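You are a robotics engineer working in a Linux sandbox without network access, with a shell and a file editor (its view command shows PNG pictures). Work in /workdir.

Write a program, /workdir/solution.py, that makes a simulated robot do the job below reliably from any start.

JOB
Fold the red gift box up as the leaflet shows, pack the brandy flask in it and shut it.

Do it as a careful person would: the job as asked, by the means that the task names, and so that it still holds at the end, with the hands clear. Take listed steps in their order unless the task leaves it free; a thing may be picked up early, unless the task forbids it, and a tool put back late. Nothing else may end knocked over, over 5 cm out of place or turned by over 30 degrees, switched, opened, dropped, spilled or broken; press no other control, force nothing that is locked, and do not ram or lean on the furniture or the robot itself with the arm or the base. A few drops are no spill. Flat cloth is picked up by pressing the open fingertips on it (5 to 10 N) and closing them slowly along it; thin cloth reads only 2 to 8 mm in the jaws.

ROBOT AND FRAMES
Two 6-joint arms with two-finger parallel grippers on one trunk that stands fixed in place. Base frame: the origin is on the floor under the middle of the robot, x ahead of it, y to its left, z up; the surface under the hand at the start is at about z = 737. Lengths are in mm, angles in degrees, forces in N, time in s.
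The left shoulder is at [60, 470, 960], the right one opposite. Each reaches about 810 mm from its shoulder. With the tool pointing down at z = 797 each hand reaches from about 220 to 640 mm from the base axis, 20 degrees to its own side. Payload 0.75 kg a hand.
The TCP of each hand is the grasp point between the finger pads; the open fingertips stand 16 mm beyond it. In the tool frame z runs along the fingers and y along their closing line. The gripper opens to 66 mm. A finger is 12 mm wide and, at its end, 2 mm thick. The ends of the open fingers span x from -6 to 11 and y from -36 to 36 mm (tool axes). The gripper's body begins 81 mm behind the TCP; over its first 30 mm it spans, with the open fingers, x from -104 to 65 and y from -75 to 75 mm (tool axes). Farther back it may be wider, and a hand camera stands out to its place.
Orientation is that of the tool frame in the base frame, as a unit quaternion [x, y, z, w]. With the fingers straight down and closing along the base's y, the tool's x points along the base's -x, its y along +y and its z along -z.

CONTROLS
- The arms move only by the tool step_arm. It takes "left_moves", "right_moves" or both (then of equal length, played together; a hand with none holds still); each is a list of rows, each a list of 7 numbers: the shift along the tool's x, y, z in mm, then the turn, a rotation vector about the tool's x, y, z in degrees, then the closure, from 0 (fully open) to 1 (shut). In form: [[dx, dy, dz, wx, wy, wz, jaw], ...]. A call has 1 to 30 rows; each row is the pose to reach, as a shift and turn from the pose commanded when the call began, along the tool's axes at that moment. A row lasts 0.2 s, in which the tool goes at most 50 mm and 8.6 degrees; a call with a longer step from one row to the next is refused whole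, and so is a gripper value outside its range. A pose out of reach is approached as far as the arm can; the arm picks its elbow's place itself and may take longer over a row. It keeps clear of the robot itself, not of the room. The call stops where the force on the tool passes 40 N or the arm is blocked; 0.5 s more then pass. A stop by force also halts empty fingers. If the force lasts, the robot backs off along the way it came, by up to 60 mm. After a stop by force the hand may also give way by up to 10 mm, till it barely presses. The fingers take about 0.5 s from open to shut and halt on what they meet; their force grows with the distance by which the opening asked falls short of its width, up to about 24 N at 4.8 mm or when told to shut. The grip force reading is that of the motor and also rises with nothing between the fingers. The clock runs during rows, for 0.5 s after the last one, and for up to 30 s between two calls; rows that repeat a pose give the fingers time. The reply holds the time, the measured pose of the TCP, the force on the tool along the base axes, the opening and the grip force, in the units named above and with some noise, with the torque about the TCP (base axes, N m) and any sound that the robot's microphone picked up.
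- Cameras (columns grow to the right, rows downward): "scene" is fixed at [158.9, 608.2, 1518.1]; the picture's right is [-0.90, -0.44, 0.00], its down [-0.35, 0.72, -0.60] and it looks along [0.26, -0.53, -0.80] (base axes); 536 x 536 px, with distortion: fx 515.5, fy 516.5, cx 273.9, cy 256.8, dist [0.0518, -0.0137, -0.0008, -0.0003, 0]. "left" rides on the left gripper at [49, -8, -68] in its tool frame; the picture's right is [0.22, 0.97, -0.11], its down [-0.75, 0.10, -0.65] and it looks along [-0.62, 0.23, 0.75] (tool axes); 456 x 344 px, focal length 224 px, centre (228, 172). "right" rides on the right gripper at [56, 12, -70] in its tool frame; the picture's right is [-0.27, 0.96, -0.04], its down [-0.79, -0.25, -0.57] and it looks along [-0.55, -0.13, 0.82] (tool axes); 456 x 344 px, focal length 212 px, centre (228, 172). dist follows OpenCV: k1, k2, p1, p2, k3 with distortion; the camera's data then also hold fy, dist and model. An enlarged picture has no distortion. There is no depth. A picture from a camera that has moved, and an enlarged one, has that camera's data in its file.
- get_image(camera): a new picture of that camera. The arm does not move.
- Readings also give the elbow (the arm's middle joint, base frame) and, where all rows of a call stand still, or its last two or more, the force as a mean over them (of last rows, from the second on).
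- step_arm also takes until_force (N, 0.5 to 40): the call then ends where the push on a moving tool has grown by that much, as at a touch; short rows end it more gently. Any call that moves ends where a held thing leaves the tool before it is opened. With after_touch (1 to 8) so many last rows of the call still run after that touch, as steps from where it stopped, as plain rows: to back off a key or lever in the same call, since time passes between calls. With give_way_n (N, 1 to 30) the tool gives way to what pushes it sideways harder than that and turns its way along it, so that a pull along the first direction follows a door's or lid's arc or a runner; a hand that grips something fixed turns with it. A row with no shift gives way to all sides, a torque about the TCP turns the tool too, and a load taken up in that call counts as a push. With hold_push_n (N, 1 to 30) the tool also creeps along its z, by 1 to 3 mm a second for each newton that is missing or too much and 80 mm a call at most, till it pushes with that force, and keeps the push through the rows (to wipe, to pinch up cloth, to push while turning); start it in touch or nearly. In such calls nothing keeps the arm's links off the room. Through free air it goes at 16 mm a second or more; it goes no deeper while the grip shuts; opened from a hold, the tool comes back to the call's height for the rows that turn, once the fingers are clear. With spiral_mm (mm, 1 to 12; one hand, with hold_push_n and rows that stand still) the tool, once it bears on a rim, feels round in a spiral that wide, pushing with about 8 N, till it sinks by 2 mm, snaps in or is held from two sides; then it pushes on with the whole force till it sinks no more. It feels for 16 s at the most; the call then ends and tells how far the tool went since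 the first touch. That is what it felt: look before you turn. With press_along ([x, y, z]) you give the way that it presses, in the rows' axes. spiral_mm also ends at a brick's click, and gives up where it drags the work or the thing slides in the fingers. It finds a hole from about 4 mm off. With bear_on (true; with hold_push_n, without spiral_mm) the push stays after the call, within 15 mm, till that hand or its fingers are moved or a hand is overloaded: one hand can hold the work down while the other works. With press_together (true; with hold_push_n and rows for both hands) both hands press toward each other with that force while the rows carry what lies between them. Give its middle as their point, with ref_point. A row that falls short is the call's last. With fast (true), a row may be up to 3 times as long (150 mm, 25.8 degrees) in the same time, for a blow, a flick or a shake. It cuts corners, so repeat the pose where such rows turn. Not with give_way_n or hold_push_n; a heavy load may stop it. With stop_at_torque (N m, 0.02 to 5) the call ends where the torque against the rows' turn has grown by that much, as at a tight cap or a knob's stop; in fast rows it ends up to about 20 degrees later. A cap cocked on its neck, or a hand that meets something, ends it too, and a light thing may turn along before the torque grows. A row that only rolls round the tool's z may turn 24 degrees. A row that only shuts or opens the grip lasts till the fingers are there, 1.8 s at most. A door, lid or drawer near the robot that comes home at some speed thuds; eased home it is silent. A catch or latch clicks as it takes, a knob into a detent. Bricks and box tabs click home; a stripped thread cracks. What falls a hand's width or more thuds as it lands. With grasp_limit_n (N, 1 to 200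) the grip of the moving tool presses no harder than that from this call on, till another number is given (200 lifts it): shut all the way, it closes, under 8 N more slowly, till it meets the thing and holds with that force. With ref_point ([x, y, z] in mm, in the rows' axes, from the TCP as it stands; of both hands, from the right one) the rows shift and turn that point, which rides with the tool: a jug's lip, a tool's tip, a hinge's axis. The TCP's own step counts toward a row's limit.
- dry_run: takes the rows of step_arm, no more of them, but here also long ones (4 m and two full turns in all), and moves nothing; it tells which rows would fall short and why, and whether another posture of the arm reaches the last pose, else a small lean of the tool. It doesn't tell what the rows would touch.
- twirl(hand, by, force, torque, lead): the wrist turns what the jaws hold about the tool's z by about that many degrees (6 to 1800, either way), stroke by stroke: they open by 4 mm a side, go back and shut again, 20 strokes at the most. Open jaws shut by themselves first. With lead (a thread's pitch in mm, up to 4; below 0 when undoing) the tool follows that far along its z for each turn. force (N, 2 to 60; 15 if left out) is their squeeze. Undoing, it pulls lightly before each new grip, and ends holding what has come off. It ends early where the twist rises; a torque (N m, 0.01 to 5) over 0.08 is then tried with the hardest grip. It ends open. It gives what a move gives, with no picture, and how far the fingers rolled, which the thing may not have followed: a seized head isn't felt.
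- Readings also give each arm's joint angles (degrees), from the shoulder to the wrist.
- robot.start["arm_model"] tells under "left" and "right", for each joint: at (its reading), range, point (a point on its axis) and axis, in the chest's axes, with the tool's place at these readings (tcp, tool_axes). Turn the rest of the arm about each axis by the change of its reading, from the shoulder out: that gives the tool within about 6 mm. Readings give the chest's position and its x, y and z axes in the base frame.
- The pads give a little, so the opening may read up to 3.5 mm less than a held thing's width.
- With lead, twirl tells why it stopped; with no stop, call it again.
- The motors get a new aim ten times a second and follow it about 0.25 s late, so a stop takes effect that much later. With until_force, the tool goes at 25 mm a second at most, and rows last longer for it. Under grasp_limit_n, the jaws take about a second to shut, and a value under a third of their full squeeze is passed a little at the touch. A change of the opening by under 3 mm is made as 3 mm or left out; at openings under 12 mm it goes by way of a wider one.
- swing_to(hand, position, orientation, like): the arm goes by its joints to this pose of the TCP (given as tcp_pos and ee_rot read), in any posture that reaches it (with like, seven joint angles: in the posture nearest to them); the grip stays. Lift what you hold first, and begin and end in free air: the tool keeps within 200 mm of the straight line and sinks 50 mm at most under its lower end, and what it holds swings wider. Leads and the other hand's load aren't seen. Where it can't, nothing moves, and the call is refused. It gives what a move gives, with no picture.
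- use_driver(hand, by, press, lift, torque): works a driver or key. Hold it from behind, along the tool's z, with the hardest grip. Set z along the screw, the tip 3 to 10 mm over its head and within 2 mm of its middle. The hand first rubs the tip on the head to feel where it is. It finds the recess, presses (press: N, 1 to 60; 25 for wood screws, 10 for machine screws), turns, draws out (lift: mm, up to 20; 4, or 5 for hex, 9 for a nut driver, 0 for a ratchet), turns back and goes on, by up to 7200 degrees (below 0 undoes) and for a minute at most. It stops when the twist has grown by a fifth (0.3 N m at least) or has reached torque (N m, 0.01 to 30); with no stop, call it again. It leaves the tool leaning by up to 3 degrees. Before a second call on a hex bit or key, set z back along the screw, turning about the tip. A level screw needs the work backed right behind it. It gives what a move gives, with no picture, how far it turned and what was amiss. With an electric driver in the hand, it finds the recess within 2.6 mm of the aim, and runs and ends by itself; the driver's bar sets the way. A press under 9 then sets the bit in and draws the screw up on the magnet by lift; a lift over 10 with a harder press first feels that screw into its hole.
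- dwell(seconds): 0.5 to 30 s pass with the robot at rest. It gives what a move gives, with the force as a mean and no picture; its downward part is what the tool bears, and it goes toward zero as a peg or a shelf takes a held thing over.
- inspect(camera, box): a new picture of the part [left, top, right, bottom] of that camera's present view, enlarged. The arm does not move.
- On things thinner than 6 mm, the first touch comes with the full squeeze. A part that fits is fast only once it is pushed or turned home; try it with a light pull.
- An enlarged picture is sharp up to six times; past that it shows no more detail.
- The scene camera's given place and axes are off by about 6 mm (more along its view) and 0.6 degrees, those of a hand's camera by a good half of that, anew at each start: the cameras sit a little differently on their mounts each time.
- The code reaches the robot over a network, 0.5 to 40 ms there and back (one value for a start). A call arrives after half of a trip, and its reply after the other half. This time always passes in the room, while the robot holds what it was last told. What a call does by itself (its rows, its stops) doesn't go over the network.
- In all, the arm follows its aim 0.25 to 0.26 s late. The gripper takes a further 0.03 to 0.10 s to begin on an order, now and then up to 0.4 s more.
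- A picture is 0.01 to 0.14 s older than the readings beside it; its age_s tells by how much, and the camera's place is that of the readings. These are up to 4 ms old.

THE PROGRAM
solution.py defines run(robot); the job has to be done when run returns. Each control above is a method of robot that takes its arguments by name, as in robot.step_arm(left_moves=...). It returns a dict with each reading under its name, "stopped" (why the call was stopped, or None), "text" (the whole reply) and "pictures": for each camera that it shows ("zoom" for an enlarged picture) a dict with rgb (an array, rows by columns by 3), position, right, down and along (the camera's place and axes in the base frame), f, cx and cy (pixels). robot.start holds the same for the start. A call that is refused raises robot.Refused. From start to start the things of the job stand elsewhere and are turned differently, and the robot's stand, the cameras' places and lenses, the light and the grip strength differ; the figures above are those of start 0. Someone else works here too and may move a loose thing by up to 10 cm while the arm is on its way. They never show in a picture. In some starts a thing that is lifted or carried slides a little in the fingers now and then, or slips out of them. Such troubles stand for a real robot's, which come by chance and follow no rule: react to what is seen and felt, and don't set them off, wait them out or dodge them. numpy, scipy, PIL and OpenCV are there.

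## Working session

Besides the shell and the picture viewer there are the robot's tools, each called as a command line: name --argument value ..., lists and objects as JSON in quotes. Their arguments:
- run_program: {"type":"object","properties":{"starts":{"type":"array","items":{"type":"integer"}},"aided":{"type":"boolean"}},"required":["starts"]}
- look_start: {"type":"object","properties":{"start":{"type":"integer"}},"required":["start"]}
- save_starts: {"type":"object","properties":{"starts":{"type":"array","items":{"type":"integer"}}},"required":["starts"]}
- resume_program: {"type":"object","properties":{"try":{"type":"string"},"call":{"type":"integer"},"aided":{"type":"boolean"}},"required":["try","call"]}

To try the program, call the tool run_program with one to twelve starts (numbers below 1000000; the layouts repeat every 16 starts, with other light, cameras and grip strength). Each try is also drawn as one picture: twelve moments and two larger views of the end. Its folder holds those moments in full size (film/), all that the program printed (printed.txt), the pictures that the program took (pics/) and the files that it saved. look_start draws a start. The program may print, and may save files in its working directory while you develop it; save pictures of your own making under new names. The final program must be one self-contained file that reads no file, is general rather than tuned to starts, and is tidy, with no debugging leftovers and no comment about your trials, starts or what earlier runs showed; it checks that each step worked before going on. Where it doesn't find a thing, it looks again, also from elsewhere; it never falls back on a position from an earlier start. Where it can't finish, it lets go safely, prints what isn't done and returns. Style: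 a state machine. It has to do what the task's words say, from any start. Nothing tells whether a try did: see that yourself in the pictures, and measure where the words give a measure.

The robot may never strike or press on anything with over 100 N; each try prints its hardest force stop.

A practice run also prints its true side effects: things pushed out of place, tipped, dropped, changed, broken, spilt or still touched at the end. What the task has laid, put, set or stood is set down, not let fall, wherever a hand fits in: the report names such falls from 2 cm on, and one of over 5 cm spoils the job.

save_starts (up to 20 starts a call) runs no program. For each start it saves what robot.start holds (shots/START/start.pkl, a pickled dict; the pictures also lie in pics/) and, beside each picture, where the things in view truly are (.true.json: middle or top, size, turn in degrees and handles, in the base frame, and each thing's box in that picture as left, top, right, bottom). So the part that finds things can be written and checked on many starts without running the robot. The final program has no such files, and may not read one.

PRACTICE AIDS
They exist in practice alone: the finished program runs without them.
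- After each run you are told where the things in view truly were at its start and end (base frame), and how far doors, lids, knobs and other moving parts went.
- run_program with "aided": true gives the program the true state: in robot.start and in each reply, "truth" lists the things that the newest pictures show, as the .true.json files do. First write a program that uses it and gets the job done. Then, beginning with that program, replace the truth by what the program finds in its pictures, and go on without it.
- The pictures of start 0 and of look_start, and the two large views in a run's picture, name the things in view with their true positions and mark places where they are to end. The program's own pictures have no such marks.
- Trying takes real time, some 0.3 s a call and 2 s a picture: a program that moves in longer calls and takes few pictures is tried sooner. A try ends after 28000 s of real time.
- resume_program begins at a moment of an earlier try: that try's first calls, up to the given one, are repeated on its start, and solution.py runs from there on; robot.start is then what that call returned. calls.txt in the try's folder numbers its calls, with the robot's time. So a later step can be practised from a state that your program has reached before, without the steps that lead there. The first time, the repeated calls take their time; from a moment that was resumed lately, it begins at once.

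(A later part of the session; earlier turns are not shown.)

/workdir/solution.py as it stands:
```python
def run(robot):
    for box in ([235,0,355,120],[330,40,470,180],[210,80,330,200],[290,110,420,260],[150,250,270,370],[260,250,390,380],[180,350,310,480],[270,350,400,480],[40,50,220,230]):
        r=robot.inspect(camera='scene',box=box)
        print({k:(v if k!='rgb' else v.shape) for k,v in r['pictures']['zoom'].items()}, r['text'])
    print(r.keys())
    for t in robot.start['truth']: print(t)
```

```bash
cd /workdir; ls runs/002_start1 runs/002_start1/pics runs/002_start1/film; head -c 900 runs/002_start1/printed.txt; python3 -c "
import cv2,glob,numpy as np
fs=sorted(glob.glob('runs/002_start1/pics/*zoom*.png'))
for f in fs: print(f,cv2.imread(f).shape)
ims=[cv2.resize(cv2.imread(f),(700,700),interpolation=cv2.INTER_CUBIC) for f in fs]
cv2.imwrite('dbg/a.png',np.vstack([np.hstack(ims[:2]),np.hstack(ims[2:4])]))
cv2.imwrite('dbg/b.png',np.vstack([np.hstack(ims[4:6]),np.hstack(ims[6:8])]))
"
```

```text
runs/002_start1:
calls.txt
film
film.png
pics
printed.txt
solution.py

runs/002_start1/film:
00_0s.png
01_0s.png
02_0s.png
03_0s.png
04_0s.png
05_0s.png
06_0s.png
07_0s.png
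08_0s.png
09_0s.png
10_0s.png
11_0s.png

runs/002_start1/pics:
000_left.json
000_left.png
000_right.json
000_right.png
000_scene.json
000_scene.png
001_zoom.json
001_zoom.png
002_zoom.json
002_zoom.png
003_zoom.json
003_zoom.png
004_zoom.json
004_zoom.png
005_zoom.json
005_zoom.png
006_zoom.json
006_zoom.png
007_zoom.json
007_zoom.png
008_zoom.json
008_zoom.png
009_zoom.json
009_zoom.png
{'position': array([  35.4, -452.3, 1588.3]), 'right': array([ 0.7103, -0.7039,  0.    ]), 'down': array([-0.544 , -0.5489, -0.6346]), 'along': array([ 0.4467,  0.4508, -0.7728]), 'f': 2878.6, 'cx': 167.5, 'cy': 1200.4, 'age_s': 0.092, 'rgb': (536, 536, 3)} 4.49 times; it has an f, cx and cy of its own
{'position': array([  35.4, -452.3, 1588.3]), 'right': array([ 0.7103, -0.7039,  0.    ]), 'down': array([-0.544 , -0.5489, -0.6346]), 'along': array([ 0.4467,  0.4508, -0.7728]), 'f': 2467.2, 'cx': -218.5, 'cy': 875.8, 'age_s': 0.079, 'rgb': (536, 536, 3)} 3.84 times; it has an f, cx and cy of its own
{'position': array([  35.4, -452.3, 1588.3]), 'right': array([ 0.7103, -0.7039,  0.    ]), 'down': array([-0.544 , -0.5489, -0.6346]), 'along': array([ 0.4467,  0.4508, -0.7728]), 'f': 2869.0, 'cx': 279.1, 'cy': 843.2, 'age_s': 0.099, 'rgb': (536, 536, 3)} 4.47 times; it has an f, cx and cy runs/002_start1/pics/001_zoom.png (536, 536, 3)
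runs/002_start1/pics/002_zoom.png (536, 536, 3)
runs/002_start1/pics/003_zoom.png (536, 536, 3)
runs/002_start1/pics/004_zoom.png (536, 536, 3)
runs/002_start1/pics/005_zoom.png (536, 536, 3)
runs/002_start1/pics/006_zoom.png (536, 536, 3)
runs/002_start1/pics/007_zoom.png (536, 536, 3)
runs/002_start1/pics/008_zoom.png (536, 536, 3)
runs/002_start1/pics/009_zoom.png (536, 536, 3)
```

View /workdir/dbg/a.png

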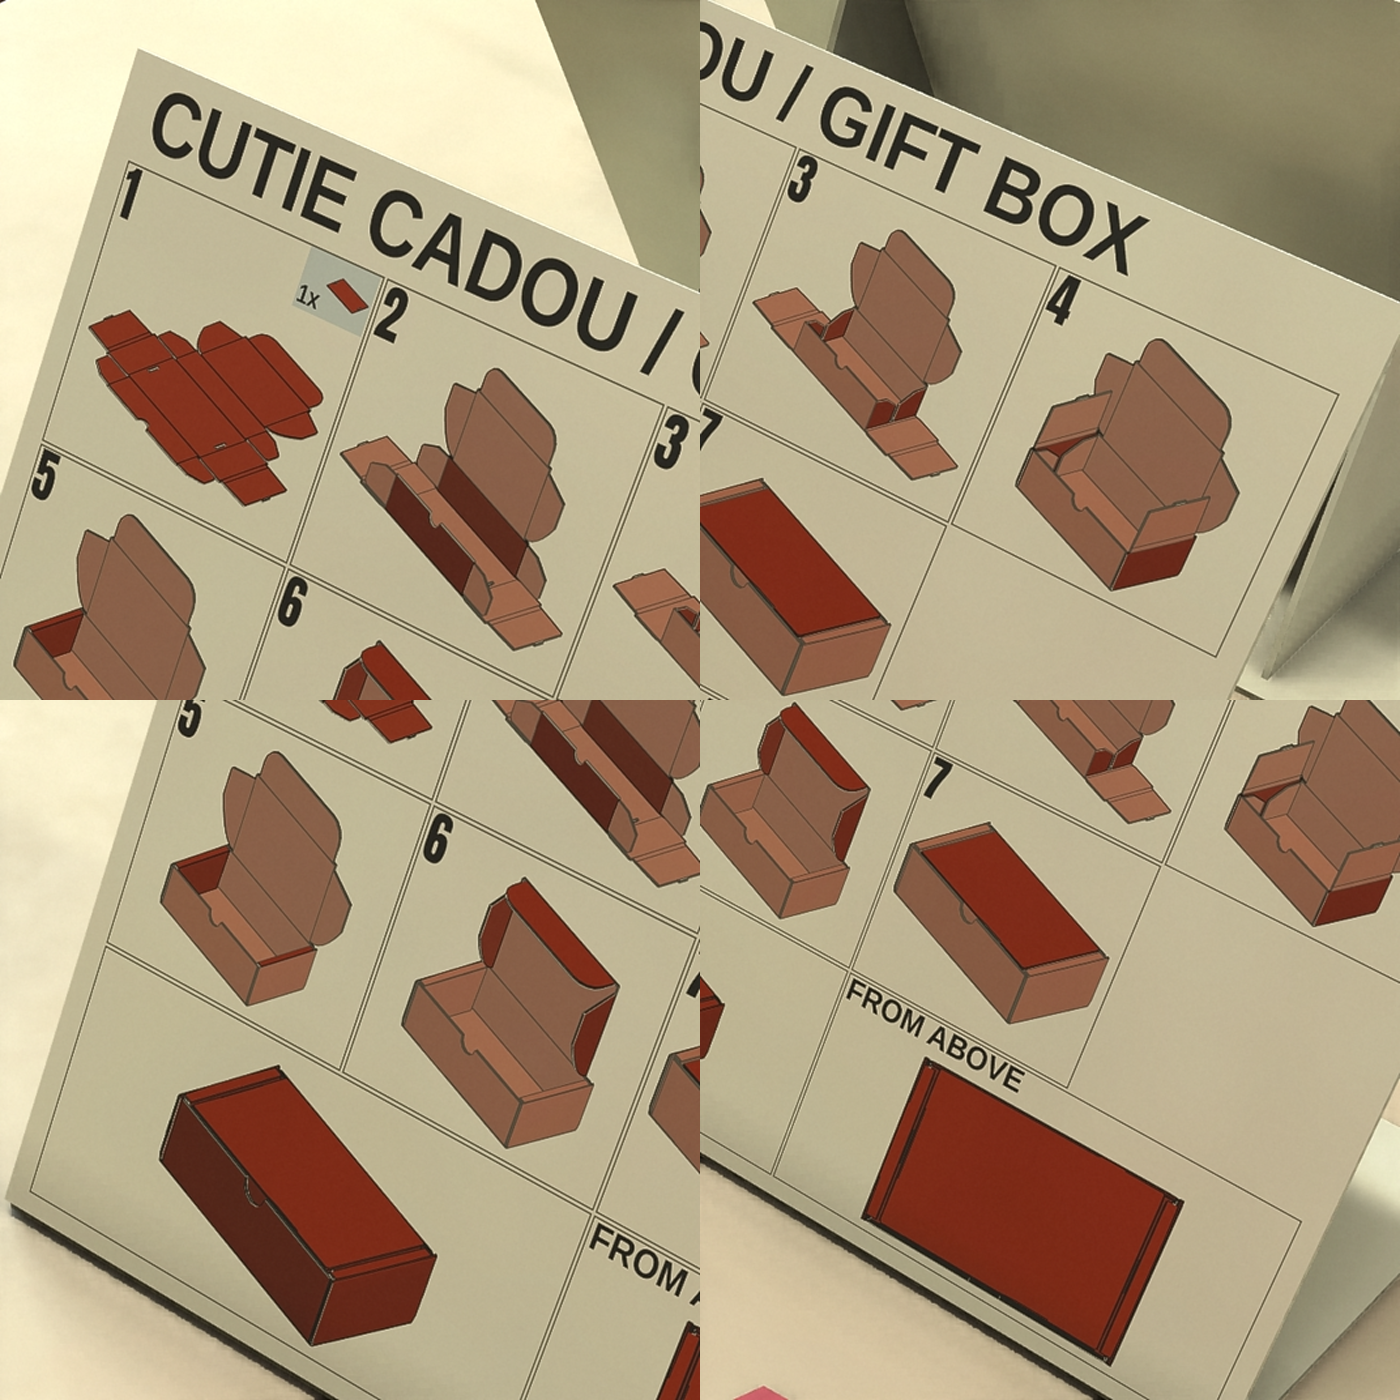

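View /workdir/dbg/b.png

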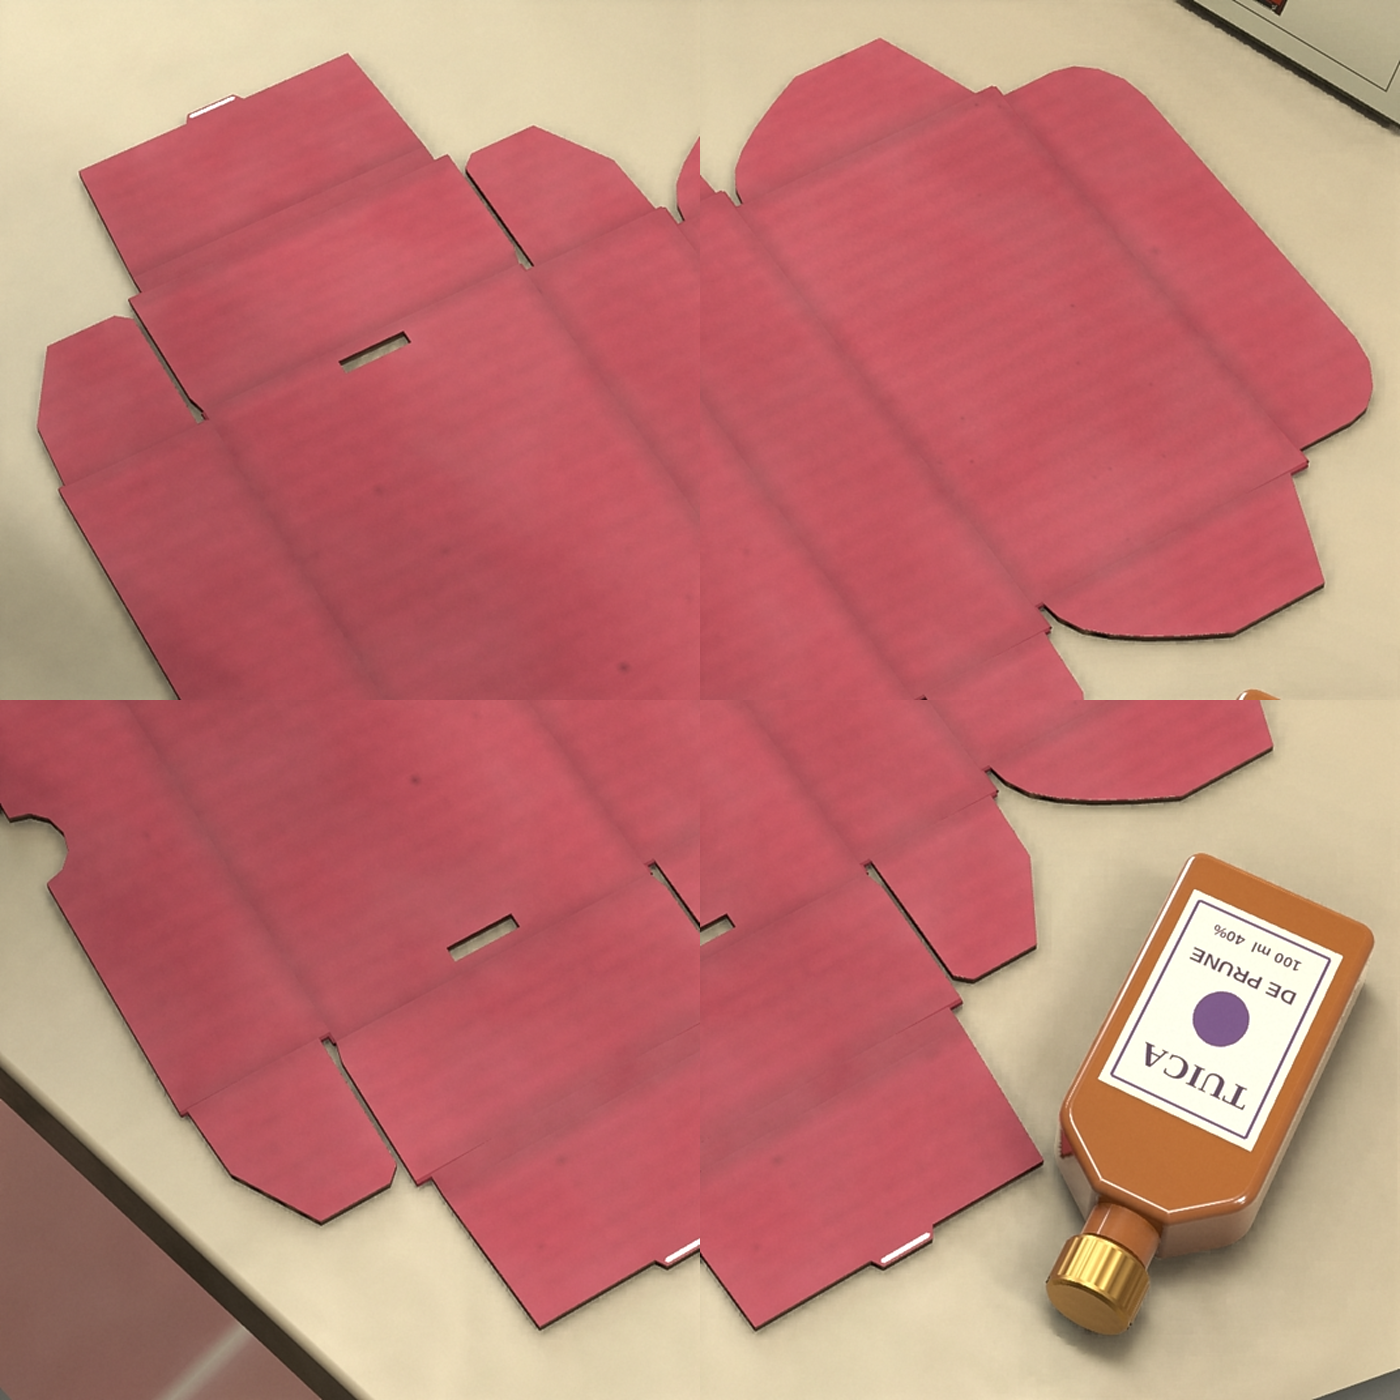

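```bash
cd /workdir; python3 -m pip list 2>/dev/null | head -40; which gcc g++ cc
cat > lib0.py <<'E'
import numpy as np, cv2, pickle, json
from scipy.spatial.transform import Rotation as Rot, Slerp
HANDS=('left','right')
def unit(v):
    v=np.asarray(v,float); return v/np.linalg.norm(v)
def frame(z,x):
    z=unit(z); x=np.asarray(x,float); x=unit(x-z*(x@z)); return np.column_stack([x,np.cross(z,x),z])
DOWN=frame([0,0,-1],[-1,0,0])
LOG=open('log.txt','w')
def log(*a):
    print(*a,file=LOG,flush=True)
np.set_printoptions(precision=1,suppress=True,linewidth=200)
class Rig:
    def __init__(s,robot):
        s.r=robot; s.last=robot.start; s.rec=[]
        s.cmd={h:s.read(h) for h in HANDS}
        s.jaw={h:1-s.last[h+'_finger_gap']/66 for h in HANDS}
        s.jaw={h:float(np.clip(s.jaw[h],0,1)) for h in HANDS}
    def read(s,h):
        return np.array(s.last[h+'_tcp_pos'],float),Rot.from_quat(s.last[h+'_ee_rot']).as_matrix()
    def rows(s,h,path):
        p0,R0=s.cmd[h]
        return [[*map(float,R0.T@(p-p0)),*map(float,Rot.from_matrix(R0.T@R).as_rotvec(degrees=True)),float(j)] for p,R,j in path]
    def play(s,paths,**kw):
        n=max(len(p) for p in paths.values())
        paths={h:p+[p[-1]]*(n-len(p)) for h,p in paths.items()}
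        for i in range(0,n,20):
            a={h+'_moves':s.rows(h,p[i:i+20]) for h,p in paths.items()}
            s.last=s.r.step_arm(**a,**kw)
            for h,p in paths.items():
                q=p[i:i+20][-1]; s.cmd[h]=(q[0],q[1]); s.jaw[h]=q[2]
            if s.last['stopped']:
                log('STOP',s.last['stopped'])
                for h in paths: s.cmd[h]=s.read(h)
                return False
        return True
    def line(s,a,b,jaw,v=30,w=7):
        n=int(max(1,np.ceil(np.linalg.norm(b[0]-a[0])/v),np.ceil(Rot.from_matrix(a[1].T@b[1]).magnitude()*57.3/w)))
        rv=Rot.from_matrix(a[1].T@b[1]).as_rotvec()
        return [(a[0]+(b[0]-a[0])*k/n,a[1]@Rot.from_rotvec(rv*k/n).as_matrix(),jaw) for k in range(1,n+1)]
    def go(s,v=30,kw={},**t):
        paths={}
        for h,ws in t.items():
            a=s.cmd[h]; paths[h]=[]
            for p,R,j in ws:
                b=(np.array(p,float),R); paths[h]+=s.line(a,b,j,v); a=b
        return s.play(paths,**kw)
    def err(s,h):
        p,R=s.read(h); return p-s.cmd[h][0],Rot.from_matrix(R@s.cmd[h][1].T).as_rotvec(degrees=True),np.array(s.last[h+'_ft_force'])
def project(c,P):
    d=np.atleast_2d(P)-c['position']; z=d@c['along']; x=d@c['right']/z; y=d@c['down']/z
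    if 'dist' in c:
        k1,k2,p1,p2,k3=c['dist']; r2=x*x+y*y; k=1+k1*r2+k2*r2**2+k3*r2**3
        x,y=x*k+2*p1*x*y+p2*(r2+2*x*x),y*k+p1*(r2+2*y*y)+2*p2*x*y
    return np.column_stack([c['cx']+c['f']*x,c['cy']+c.get('fy',c['f'])*y])
def zoom(robot,cam,P,r):
    u=project(cam,P)[0]; k=r*cam['f']/np.linalg.norm(P-cam['position'])
    H,W=cam['rgb'].shape[:2]
    return robot.inspect(camera='scene',box=[int(max(0,u[0]-k)),int(max(0,u[1]-k)),int(min(W,u[0]+k)),int(min(H,u[1]+k))])
E
cat > exp.py <<'E'
import time
def run(robot):
    g=Rig(robot); cam=robot.start['pictures']['scene']
    P=np.array([380,60,900.])
    t=time.time()
    g.go(left=[(P,DOWN,1)])
    log(time.time()-t,g.last['text'],g.last.keys(),list(g.last.get('pictures',{})))
    log(g.err('left'))
    d=unit(P-cam['position'])
    z=unit(np.cross(d,[0,0,1.]))
    out=[]
    for x,j in ((-d,1),(-d,0),(np.cross(d,z),1)):
        R=frame(z,x)
        try:
            g.last=robot.swing_to(hand='left',position=list(P),orientation=list(Rot.from_matrix(R).as_quat()))
        except robot.Refused as e:
            log('refused',e); continue
        g.cmd['left']=(P,R)
        log(g.err('left'))
        g.play({'left':[(P,R,j)]*4})
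        log(g.err('left'),g.last['left_joint angles'])
        r=zoom(robot,cam,P-z*80,130)
        out.append((r['pictures']['zoom'],g.read('left')))
    log(r.keys())
    pickle.dump(out,open('grip.pkl','wb'))
    g.last=robot.swing_to(hand='left',position=list(P),orientation=list(Rot.from_matrix(DOWN).as_quat()))
    g.cmd['left']=(P,DOWN)
    for dp in ([0,0,0],[0,0,0],[20,0,0],[0,0,0],[2,0,0],[4,0,0],[6,0,0],[0,20,0],[0,0,0],[0,0,20],[0,0,0],[0,0,-20],[0,0,0],[0,0,2],[0,0,4]):
        g.go(left=[(P+dp,DOWN,1)]); log(dp,g.err('left'))
    r=robot.get_image(camera='left'); log(r.keys(),r['text'])
    r=robot.dry_run(left_moves=[[100,0,0,0,0,0,1],[150,0,50,0,0,0,1],[200,0,100,0,0,0,1],[250,0,100,0,0,0,1]]); log(r)
E
cat lib0.py exp.py > solution.py
```

```text
which: no gcc in (/usr/local/sbin:/usr/local/bin:/usr/sbin:/usr/bin:/sbin:/bin)
which: no g++ in (/usr/local/sbin:/usr/local/bin:/usr/sbin:/usr/bin:/sbin:/bin)
which: no cc in (/usr/local/sbin:/usr/local/bin:/usr/sbin:/usr/bin:/sbin:/bin)
```

run_program --starts '[1]' --aided true

```text
start 1: the program ran to its end; ended at 27 s after 28 calls; force stops 0; side effects: none; picture: runs/003_start1/film.png
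truly, at the start (base frame, mm): red gift box middle [386.0, -28.0, 744.0], turned -104.0 degrees; brandy flask middle [417.0, -240.0, 755.0], turned -163.0 degrees; red gift box inside top [390.0, -29.0, 745.0], turned -104.0 degrees; red gift box left front ear middle [345.0, 97.0, 744.0], turned to -0.0 degrees (shut 90.0, open 0.0); red gift box left outer wall middle [414.0, 85.0, 744.0], turned to -0.0 degrees (shut 90.0, open 0.0); red gift box left wall top middle [420.0, 110.0, 744.0], turned to 0.0 degrees (shut 90.0, open 0.0); red gift box left inner wall middle [426.0, 134.0, 744.0], turned to 0.0 degrees (shut 90.0, open 0.0); red gift box front wall middle [317.0, -11.0, 744.0], turned to 0.0 degrees (shut 90.0, open 0.0); red gift box left back ear middle [481.0, 63.0, 744.0], turned to 0.0 degrees (shut 90.0, open 0.0); red gift box back wall middle [456.0, -46.0, 744.0], turned to -0.0 degrees (shut 90.0, open 0.0); red gift box left lid wing middle [548.0, 33.0, 744.0], turned to 0.0 degrees (shut 90.0, open 0.0); red gift box right inner wall middle [346.0, -191.0, 744.0], turned to 0.0 degrees (shut 90.0, open 0.0); red gift box right front ear middle [291.0, -120.0, 744.0], turned to -0.0 degrees (shut 90.0, open 0.0); red gift box right back ear middle [427.0, -154.0, 744.0], turned to 0.0 degrees (shut 90.0, open 0.0); red gift box right wall top middle [352.0, -167.0, 744.0], turned to 0.0 degrees (shut 90.0, open 0.0); red gift box right outer wall middle [358.0, -142.0, 744.0], turned to -0.0 degrees (shut 90.0, open 0.0)
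truly, at the end (base frame, mm): red gift box middle [386.0, -28.0, 744.0], turned -104.0 degrees; brandy flask middle [417.0, -240.0, 755.0], turned -163.0 degrees; red gift box inside top [390.0, -29.0, 745.0], turned -104.0 degrees; red gift box left outer wall middle [414.0, 85.0, 744.0], turned to -0.0 degrees (shut 90.0, open 0.0); red gift box left front ear middle [345.0, 97.0, 744.0], turned to -0.0 degrees (shut 90.0, open 0.0); red gift box left wall top middle [420.0, 110.0, 744.0], turned to 0.0 degrees (shut 90.0, open 0.0); red gift box left inner wall middle [426.0, 134.0, 744.0], turned to 0.0 degrees (shut 90.0, open 0.0); red gift box front wall middle [317.0, -11.0, 744.0], turned to 0.0 degrees (shut 90.0, open 0.0); red gift box left back ear middle [481.0, 63.0, 744.0], turned to 0.0 degrees (shut 90.0, open 0.0); red gift box back wall middle [456.0, -46.0, 744.0], turned to -0.0 degrees (shut 90.0, open 0.0); red gift box left lid wing middle [548.0, 33.0, 744.0], turned to 0.0 degrees (shut 90.0, open 0.0); red gift box lid middle [523.0, -62.0, 744.0], turned to -0.0 degrees (shut 90.0, open 0.0); red gift box right front ear middle [291.0, -120.0, 744.0], turned to -0.0 degrees (shut 90.0, open 0.0); red gift box right outer wall middle [358.0, -142.0, 744.0], turned to -0.0 degrees (shut 90.0, open 0.0); red gift box right back ear middle [427.0, -154.0, 744.0], turned to 0.0 degrees (shut 90.0, open 0.0); red gift box right wall top middle [352.0, -167.0, 744.0], turned to 0.0 degrees (shut 90.0, open 0.0)
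truly, parts that move: red gift box left front ear turns from 90 (shut) to 0 (open) degrees: -0 at the start, -0 to -0 on the way, -0 at the end; red gift box left outer wall turns from 90 (shut) to 0 (open) degrees: -0 at the start, -0 to -0 on the way, -0 at the end; red gift box left wall top turns from 90 (shut) to 0 (open) degrees: 0 at the start, 0 to 0 on the way, 0 at the end; red gift box left inner wall turns from 90 (shut) to 0 (open) degrees: 0 at the start, 0 to 0 on the way, 0 at the end; red gift box front wall turns from 90 (shut) to 0 (open) degrees: 0 at the start, 0 to 0 on the way, 0 at the end; red gift box left back ear turns from 90 (shut) to 0 (open) degrees: 0 at the start, 0 to 0 on the way, 0 at the end; red gift box back wall turns from 90 (shut) to 0 (open) degrees: -0 at the start, -0 to -0 on the way, -0 at the end; red gift box left lid wing turns from 90 (shut) to 0 (open) degrees: 0 at the start, 0 to 0 on the way, 0 at the end
```

```bash
cd /workdir; d=$(ls -d runs/* | tail -1); ls $d $d/pics; cat $d/log.txt; head -5 $d/calls.txt
```

```text
runs/003_start1:
calls.txt
film
film.png
grip.pkl
log.txt
pics
printed.txt
solution.py

runs/003_start1/pics:
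000_left.json
000_left.png
000_right.json
000_right.png
000_scene.json
000_scene.png
005_zoom.json
005_zoom.png
008_zoom.json
008_zoom.png
012_zoom.json
012_zoom.png
032_left.json
032_left.png
1.1091766357421875 time_s: 1.6
left_tcp_pos: [377.7, 59.3, 902.9]
left_ee_rot: [-0.001, 1.0, 0.001, -0.001]
left_ft_force: [-9.0, 10.1, -1.8]
left_ft_torque: [0.05, 0.12, 0.1]
left_finger_gap: 0.0
left_gripper_force: 24.1
left_joint angles: [52.3, 36.5, 0.0, 65.6, 0.0, 78.1, 52.3]
left_elbow: [199.1, 290.8, 1166.1]
right_tcp_pos: [430.5, -357.2, 1038.3]
right_ee_rot: [0.004, 1.0, -0.004, -0.009]
right_ft_force: [1.5, 0.5, 1.6]
right_ft_torque: [-0.01, 0.0, 0.03]
right_finger_gap: 65.9
right_gripper_force: 0.0
right_joint angles: [17.0, 6.2, 0.0, 86.4, -0.2, 88.5, 17.5]
right_elbow: [148.1, -442.9, 1252.0]
left joints allow a turn about the tool's z of: [220.0, -120.0]
chest position: [-0.0, -0.1, 959.9]
chest axes: [[1.0, 0.0, 0.0], [0.0, 1.0, 0.0], [0.0, 0.0, 1.0]] dict_keys(['stopped', 'text', 'time_s', 'left_tcp_pos', 'left_ee_rot', 'left_ft_force', 'left_ft_torque', 'left_finger_gap', 'left_gripper_force', 'left_joint angles', 'left_elbow', 'right_tcp_pos', 'right_ee_rot', 'right_ft_force', 'right_ft_torque', 'right_finger_gap', 'right_gripper_force', 'right_joint angles', 'right_elbow', "left joints allow a turn about the tool's z of", 'chest position', 'chest axes', 'truth', 'pictures']) []
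(array([-2.3, -0.7,  2.9]), array([0.1, 0.1, 0.1]), array([-9. , 10.1, -1.8]))
(array([  1.5,   2.8, -15.6]), array([1.8, 0.9, 0.3]), array([ 4.3, -5.3, -7.1]))
(array([  1.5,   3.1, -15.2]), array([1.7, 0.9, 0.3]), array([ 3.7, -5.3, -6.9])) [62.3, 35.6, 0.0, 122.6, 30.9, -69.3, 126.2]
(array([  1.5,   3.1, -15.2]), array([1.7, 0.9, 0.3]), array([ 4.1, -5.1, -6.8]))
(array([  0.9,   4. , -15.4]), array([1.5, 1.1, 0.4]), array([ 2.7, -2.8, -5.4])) [62.4, 35.6, 0.0, 122.7, 31.0, -69.5, 126.4]
(array([  0.5,   2.9, -14. ]), array([1. , 1.2, 0.2]), array([ 3. , -3. , -6.1]))
(array([  0.7,   3.3, -14.2]), array([1.3, 1.1, 0.4]), array([ 2.4, -2.8, -6.6])) [62.4, 35.4, 0.0, 122.7, 31.0, -69.4, 36.5]
dict_keys(['stopped', 'text', '2.97 times; it has an f, cx and cy of its own', 'truth', 'pictures'])
[0, 0, 0] (array([-5.1,  2.3, -9.4]), array([ 1.3,  0.9, -0.3]), array([-9.6, 11.3, -2. ]))
[0, 0, 0] (array([-5.1,  2.3, -9.4]), array([ 1.3,  0.9, -0.3]), array([-9.3, 10.7, -1.3]))
[20, 0, 0] (array([-4.5,  2.7, -9.5]), array([1.1, 1. , 0.2]), array([-9.6, 11.6, -0.7]))
[0, 0, 0] (array([  0.3,   2.5, -18.5]), array([ 1.8,  1.5, -0.1]), array([ 10.2, -13.1,  -0.7]))
[2, 0, 0] (array([ -2. ,   2.6, -18.6]), array([ 1.8,  1.5, -0.1]), array([ 8.4, -9.8, -1.8]))
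[4, 0, 0] (array([ -4.3,   3. , -18.6]), array([ 1.9,  1.6, -0.1]), array([-2.9,  2.4, -3.5]))
[6, 0, 0] (array([ -5.5,   2.3, -16.5]), array([ 1.7,  1.5, -0.1]), array([-5.7,  5.3, -3.7]))
[0, 20, 0] (array([ -2.4,  -0.1, -17.7]), array([1.7, 1.5, 0.1]), array([  9. , -12.3,  -1.2]))
[0, 0, 0] (array([-1.2,  6.5, -8.5]), array([1.1, 1. , 0. ]), array([-7.8, 10.1, -0.1]))
[0, 0, 20] (array([ -1.1,   5.9, -16.4]), array([1.7, 1.5, 0. ]), array([-3. ,  6. , -3.4]))
[0, 0, 0] (array([ 1.3,  2.7, -3.8]), array([0.6, 0.5, 0. ]), array([ 1.5, -0.7,  2.9]))
[0, 0, -20] (array([ 1.9,  2.3, -4.2]), array([0.6, 0.5, 0.1]), array([ 1.9, -1.4,  3.4]))
[0, 0, 0] (array([ -0.8,   5.5, -17.5]), array([1.8, 1.5, 0.1]), array([-2.4,  4.6, -4.2]))
[0, 0, 2] (array([ -1.2,   5.7, -18.8]), array([1.9, 1.6, 0.1]), array([-1.9,  2.9, -4.5]))
[0, 0, 4] (array([ -1.5,   6.5, -20.6]), array([2.2, 1.8, 0. ]), array([-0.8,  1.5, -5.2]))
dict_keys(['stopped', 'text', 'taken', 'truth', 'pictures']) taken
{'stopped': None, 'text': "left hand would fall short: row 3, 4 (row 3: the arm would meet the robot's body; short by 18.0 mm and 0.0 degrees; no clear posture reaches the last pose from here)", 'left hand would fall short': "row 3, 4 (row 3: the arm would meet the robot's body; short by 18.0 mm and 0.0 degrees; no clear posture reaches the last pose from here)", 'truth': [{'name': 'red gift box', 'centre': [386.0, -28.0, 744.0], 'size': [188.0, 98.0, 3.0], 'yaw': -104.0, 'tilt': 0, 'foot_top_z': [742.0, 745.0]}, {'name': 'brandy flask', 'centre': [417.0, -240.0, 755.0], 'size': [127.0, 54.0, 25.0], 'yaw': -163.0, 'tilt': 0, 'foot_top_z': [742.0, 767.0]}, {'name': 'red gift box inside', 'top': [390.0, -29.0, 745.0], 'size': [144.0, 71.0], 'yaw': -104.0}, {'name': 'red gift box left outer wall', 'centre':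 [414.0, 85.0, 744.0], 'moves': 'turns', 'axis': [0.97, -0.24, 0.0], 'pivot': [409.0, 63.0, 744.0], 'now': -0.0, 'shut_open': [90.0, 0.0]}, {'name': 'red gift box left front ear', 'centre': [345.0, 97.0, 744.0], 'handles': [[352.0, 113.0, 744.0]], 'moves': 'turns', 'axis': [0.97, -0.24, 0.0], 'pivot': [338.0, 77.0, 744.0], 'now': -0.0, 'shut_open': [90.0, 0.0]}, {'name': 'red gift box left wall top', 'centre': [420.0, 110.0, 744.0], 'moves': 'turns', 'axis': [0.97, -0.24, 0.0], 'pivot': [420.0, 107.0, 744.0], 'now': 0.0, 'shut_open': [90.0, 0.0]}, {'name': 'red gift box left inner wall', 'centre': [426.0, 134.0, 744.0], 'handles': [[430.0, 148.0, 744.0]], 'moves': 'turns', 'axis': [0.97, -0.24, 0.0], 'pivot': [421.0, 113.0, 744.0], 'now': 0.0, 'shut_open': [90.0, 0.0]}, {'name': 'red gift box front wall', 'centre': [317.0, -11.0, 744.0], 'moves': 'turns', 'axis': [0.24, 0.97, 0.0], 'pivot': [338.0, -16.0, 744.0], 'now': 0.0, 'shut_open': [90.0, 0.0]}, {'name': 'red gift box left back ear', 'centre': [481.0, 63.0, 744.0], 'handles': [[482.0, 80.0, 744.0]], 'moves': 'turns', 'axis': [0.97, -0.24, 0.0], 'pivot': [478.0, 42.0, 744.0], 'now': 0.0, 'shut_open': [90.0, 0.0]}, {'name': 'red gift box back wall', 'centre': [456.0, -46.0, 744.0], 'moves': 'turns', 'axis': [-0.24, -0.97, 0.0], 'pivot': [434.0, -40.0, 744.0], 'now': -0.0, 'shut_open': [90.0, 0.0]}, {'name': 'red gift box left lid wing', 'centre': [548.0, 33.0, 744.0], 'handles': [[561.0, 43.0, 744.0]], 'moves': 'turns', 'axis': [0.97, -0.24, 0.0], 'pivot': [542.0, 18.0, 744.0], 'now': 0.0, 'shut_open': [90.0, 0.0]}, {'name': 'red gift box lid', 'centre': [523.0, -62.0, 744.0], 'moves': 'turns', 'axis': [-0.24, -0.97, 0.0], 'pivot': [477.0, -51.0, 744.0], 'now': -0.0, 'shut_open': [90.0, 0.0]}, {'name': 'red gift box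 right front ear', 'centre': [291.0, -120.0, 744.0], 'handles': [[290.0, -137.0, 744.0]], 'moves': 'turns', 'axis': [-0.97, 0.24, 0.0], 'pivot': [294.0, -99.0, 744.0], 'now': -0.0, 'shut_open': [90.0, 0.0]}, {'name': 'red gift box right outer wall', 'centre': [358.0, -142.0, 744.0], 'moves': 'turns', 'axis': [-0.97, 0.24, 0.0], 'pivot': [363.0, -120.0, 744.0], 'now': -0.0, 'shut_open': [90.0, 0.0]}, {'name': 'red gift box right back ear', 'centre': [427.0, -154.0, 744.0], 'handles': [[420.0, -169.0, 744.0]], 'moves': 'turns', 'axis': [-0.97, 0.24, 0.0], 'pivot': [434.0, -134.0, 744.0], 'now': 0.0, 'shut_open': [90.0, 0.0]}, {'name': 'red gift box right wall top', 'centre': [352.0, -167.0, 744.0], 'moves': 'turns', 'axis': [-0.97, 0.24, 0.0], 'pivot': [352.0, -163.0, 744.0], 'now': 0.0, 'shut_open': [90.0, 0.0]}], 'pictures': {}}
1 1.6 s step_arm
2 5.2 s swing_to
3 6.5 s step_arm
4 6.5 s inspect
5 7.3 s swing_to
```

```bash
cd /workdir; python3 -c "
import cv2,glob,numpy as np
fs=sorted(glob.glob('runs/003_start1/pics/*zoom*.png'))
ims=[cv2.resize((255*(cv2.imread(f)/255.)**0.55).astype('uint8'),(660,660),interpolation=cv2.INTER_CUBIC) for f in fs]
cv2.imwrite('dbg/a.png',np.hstack(ims))
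"
```

```text
(no output)
```

View /workdir/dbg/a.png

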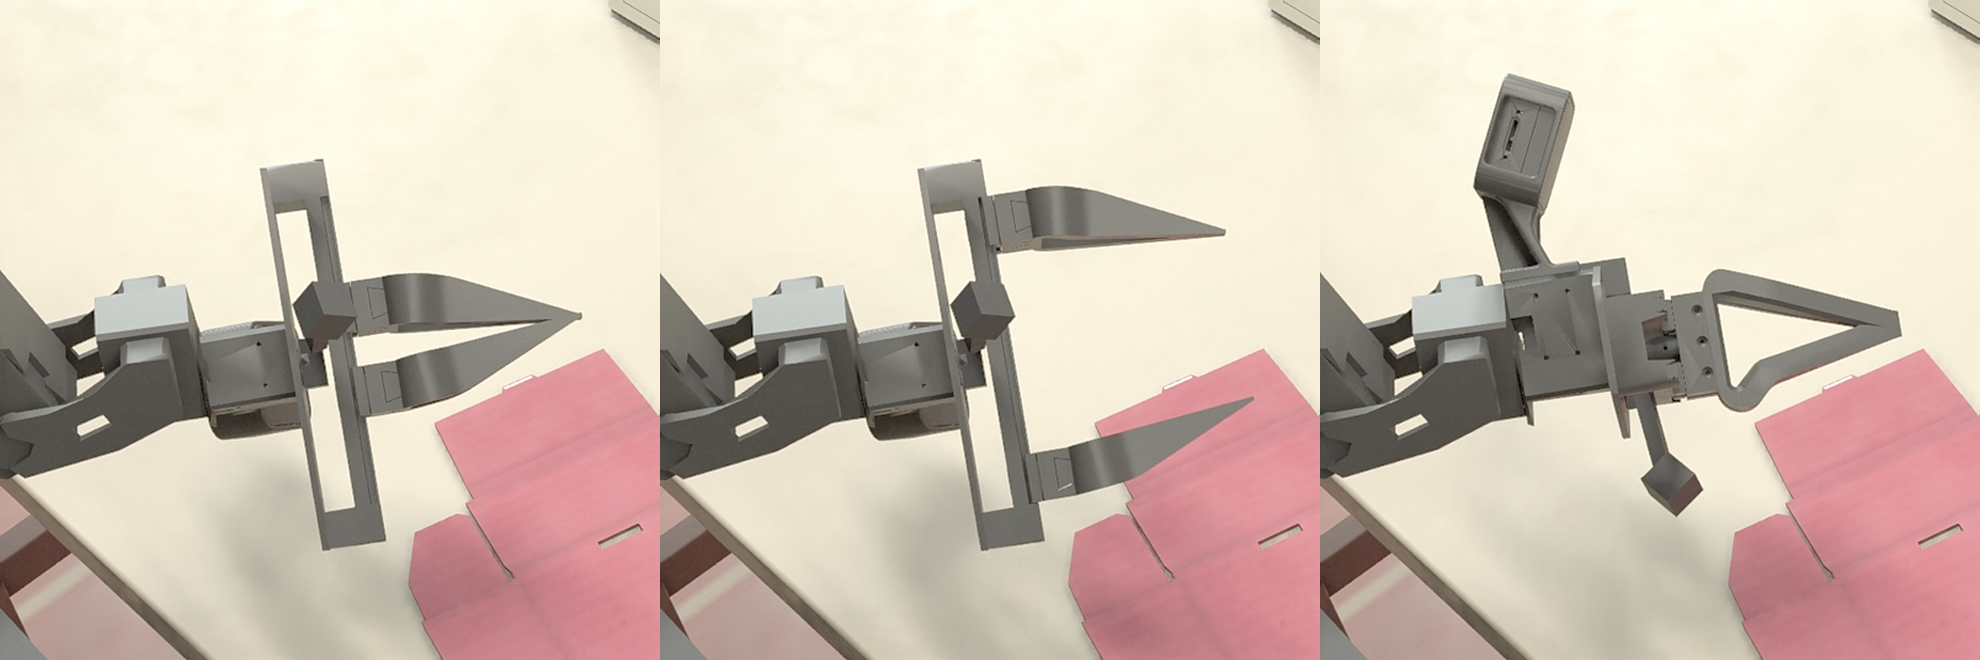

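View /workdir/runs/003_start1/pics/032_left.png

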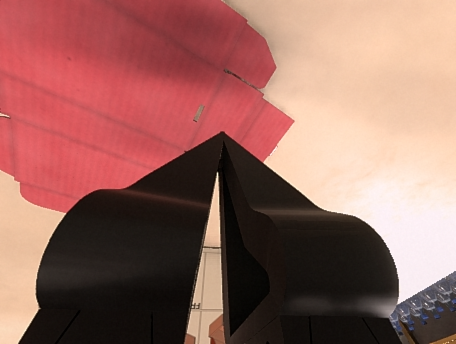

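```bash
cd /workdir; cat > t1.py <<'E'
import pickle,json,numpy as np,cv2,glob
exec(open('lib0.py').read())
def things(i):
    T={}
    for c in ['scene','left','right']:
        for t in json.load(open(f'shots/{i}/pics/000_{c}.true.json'))['things']: T[t['name'].replace('red gift box','').strip()]=t
    return T
names=set()
for i in range(16):
    T=things(i); b=T['']; names|=set(T)
    piv=lambda n:np.array(T[n]['pivot'][:2])
    a=np.radians(b['yaw']+90)
    if 'left wall top' in T and 'right wall top' in T:
        d=piv('left wall top')-piv('right wall top'); a=np.arctan2(d[1],d[0])-np.pi/2
    R=np.array([[np.cos(a),np.sin(a)],[-np.sin(a),np.cos(a)]]); L,W=b['size'][:2]
    f=lambda n,k='pivot':R@(np.array(T[n][k][:2])-b['centre'][:2]) if n in T else np.array([np.nan]*2)
    print(i,L,W,'H',round(f('lid')[0]-W/2,1),round(f('left wall top')[1]-L/2,1),'top',round(f('left inner wall')[1]-f('left wall top')[1],1),'ear',round(f('left back ear')[1]-L/2,1),round(2*(f('left back ear','centre')[1]-f('left back ear')[1]),1),'lid',round(2*(f('lid','centre')[0]-f('lid')[0])-W,1),'wing',round(f('left lid wing')[1]-L/2,1),round(2*(f('left lid wing','centre')[1]-f('left lid wing')[1]),1),T['inside']['size'])
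print(names); print(things(5)['leaflet'])
# rectify
T=things(1);b=T[''];a=np.radians(-14.1)
S=3.5
xs=np.arange(-110,240,1/S);ys=np.arange(205,-205,-1/S)
X,Y=np.meshgrid(xs,ys)
P=np.stack([386+X*np.cos(a)-Y*np.sin(a),-28+X*np.sin(a)+Y*np.cos(a),745+0*X],-1).reshape(-1,3)
out=np.zeros(X.shape+(3,),np.uint8)
for k in (5,6,7,8):
    c={k:np.array(v) for k,v in json.load(open(f'runs/002_start1/pics/00{k}_zoom.json')).items()}
    im=cv2.imread(f'runs/002_start1/pics/00{k}_zoom.png')
    u=project(c,P).reshape(X.shape+(2,)).astype('float32')
    w=cv2.remap(im,u[...,0],u[...,1],cv2.INTER_CUBIC); m=(u>2).all(-1)&(u<533).all(-1); out[m]=w[m]
cv2.imwrite('dbg/rect1.png',out)
m=((out[...,2].astype(int)-out[...,1])>55).astype('uint8')
cs,_=cv2.findContours(m,cv2.RETR_CCOMP,cv2.CHAIN_APPROX_NONE)
for c in cs:
    if cv2.contourArea(c)>500:
        p=cv2.approxPolyDP(c,2.0,True)[:,0]
        print([(round(float(xs[i]),1),round(float(ys[j]),1)) for i,j in p])
E
python3 t1.py
```

```text
0 191.0 107.0 H 51.5 51.5 top 6.0 ear -3.1 45.9 lid -3.0 wing -11.8 38.1 [147.0, 80.0]
1 188.0 98.0 H nan 45.2 top 6.1 ear -3.7 42.2 lid nan wing -11.3 32.0 [144.0, 71.0]
2 177.0 111.0 H 54.2 53.8 top 7.3 ear -3.7 48.1 lid -3.5 wing nan nan [133.0, 84.0]
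3 176.0 107.0 H 53.5 54.2 top nan ear -2.6 45.3 lid -3.2 wing -10.8 39.6 [132.0, 80.0]
4 194.0 111.0 H 48.6 47.7 top 7.1 ear -2.9 47.8 lid -3.8 wing -10.9 33.4 [150.0, 85.0]
5 179.0 101.0 H 45.3 45.7 top 6.4 ear -2.8 44.0 lid -2.2 wing -10.3 30.9 [135.0, 75.0]
6 188.0 100.0 H 46.9 46.6 top 7.6 ear -3.0 42.7 lid -3.1 wing -10.9 33.8 [144.0, 73.0]
7 185.0 95.0 H 48.4 48.8 top 6.4 ear -3.5 40.3 lid -2.5 wing -12.8 35.0 [141.0, 68.0]
8 187.0 106.0 H 51.4 nan top nan ear -2.6 45.3 lid -2.8 wing -10.4 37.5 [143.0, 79.0]
9 178.0 111.0 H nan 51.0 top 7.1 ear -3.4 48.2 lid nan wing nan nan [134.0, 84.0]
10 178.0 106.0 H 46.8 46.9 top 6.4 ear -3.5 43.7 lid -2.7 wing -11.6 32.8 [134.0, 79.0]
11 193.0 93.0 H nan 47.9 top 7.1 ear -2.8 39.9 lid nan wing -10.7 32.4 [149.0, 66.0]
12 179.0 105.0 H 53.1 53.7 top 7.2 ear -3.1 46.4 lid -1.2 wing -11.2 39.5 [135.0, 79.0]
13 183.0 101.0 H 52.4 51.9 top 7.3 ear -3.0 44.0 lid -3.5 wing nan nan [139.0, 74.0]
14 188.0 106.0 H 53.0 54.0 top 7.0 ear -2.6 46.1 lid -1.9 wing -11.2 39.9 [144.0, 79.0]
15 190.0 98.0 H 45.2 44.4 top 7.0 ear -3.9 42.3 lid -3.7 wing -10.8 29.8 [146.0, 72.0]
{'', 'inside', 'right outer wall', 'left back ear', 'right back ear', 'lid', 'left inner wall', 'left lid wing', 'right inner wall', 'left outer wall', 'right front ear', 'right lid wing', 'leaflet', 'left wall top', 'back wall', 'brandy flask', 'left front ear', 'front wall', 'tuck flap', 'right wall top'}
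{'name': 'leaflet', 'centre': [680.0, 387.0, 880.0], 'size': [420.0, 193.0, 265.0], 'yaw': -75.0, 'tilt': 0, 'foot_top_z': [748.0, 1013.0]}
[(149.4, -193.3), (125.7, -153.6), (124.0, -151.6), (122.3, -151.3), (62.9, -187.0), (61.4, -186.7), (63.7, -185.3), (55.4, -190.1), (56.3, -190.4), (52.9, -193.0), (51.7, -192.7), (53.1, -191.6), (46.6, -196.1), (45.7, -200.1), (43.7, -201.3), (41.7, -204.7), (46.9, -204.7), (47.7, -199.0), (49.1, -196.7), (49.7, -197.3), (48.3, -204.7), (68.0, -204.7), (61.1, -193.3), (61.4, -191.9), (115.4, -159.3), (116.9, -159.9), (138.9, -196.4), (125.7, -204.7), (136.0, -204.7), (147.7, -197.6), (149.1, -195.6)]
[(-52.3, 172.1), (-53.4, 166.4), (-55.7, 124.1), (-56.6, 123.3), (-59.4, 123.3), (-60.0, 122.1), (-59.7, 83.3), (-58.6, 79.9), (-59.1, 75.6), (-60.6, 74.7), (-62.0, 75.6), (-62.3, 116.7), (-66.0, 119.9), (-85.7, 119.9), (-99.4, 97.0), (-101.1, 75.6), (-103.1, 74.4), (-102.6, -3.9), (-97.4, -5.3), (-93.1, -10.1), (-91.7, -15.3), (-93.1, -21.9), (-97.4, -26.4), (-102.6, -28.1), (-102.3, -107.6), (-100.6, -108.1), (-98.9, -129.0), (-85.4, -151.6), (-64.6, -151.6), (-60.9, -147.9), (-61.1, -108.1), (-58.6, -107.9), (-57.7, -111.3), (-59.1, -118.7), (-58.9, -155.9), (-54.6, -156.7), (-51.1, -204.4), (35.1, -204.1), (36.0, -203.0), (38.6, -156.4), (42.9, -155.0), (42.9, -115.6), (41.4, -111.3), (41.7, -108.1), (42.6, -107.3), (44.6, -107.9), (45.1, -148.1), (49.4, -151.6), (68.6, -151.6), (70.3, -150.1), (82.9, -128.1), (84.0, -108.7), (86.9, -105.6), (87.4, -99.3), (89.4, -99.6), (90.3, -104.1), (93.7, -110.7), (100.3, -117.0), (108.6, -122.7), (129.4, -133.6), (161.4, -133.6), (175.1, -99.6), (180.9, -99.3), (182.3, -97.6), (182.6, -93.9), (183.4, -93.3), (201.1, -93.3), (208.3, -91.6), (214.9, -85.9), (219.1, -78.1), (220.6, -70.1), (220.0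, 32.7), (218.3, 48.4), (213.4, 56.7), (207.1, 61.6), (200.3, 63.3), (182.3, 62.7), (181.4, 63.3), (180.6, 67.9), (174.6, 68.1), (173.4, 69.3), (167.4, 86.1), (160.0, 103.3), (128.0, 103.0), (106.6, 91.6), (98.3, 85.6), (92.9, 80.1), (89.4, 73.6), (88.6, 68.4), (86.6, 67.6), (85.7, 74.7), (83.7, 75.6), (82.9, 77.3), (81.4, 97.9), (68.0, 120.1), (66.6, 120.4), (47.7, 120.1), (44.0, 117.0), (43.7, 76.1), (41.4, 75.3), (40.3, 78.1), (41.7, 84.1), (41.4, 123.0), (37.1, 124.1), (34.0, 172.1), (0.0, 172.4), (-1.4, 174.4), (-3.1, 173.3), (-16.0, 173.3), (-16.6, 174.7), (-19.7, 172.1)]
[(2.3, -101.9), (1.4, -105.6), (-18.6, -105.3), (-18.6, -101.9), (-17.7, -100.7), (-0.3, -100.4), (1.7, -100.7)]
[(-19.4, 71.9), (-18.6, 74.1), (0.9, 74.1), (1.4, 70.4), (-0.3, 69.3), (-18.6, 69.3)]
```

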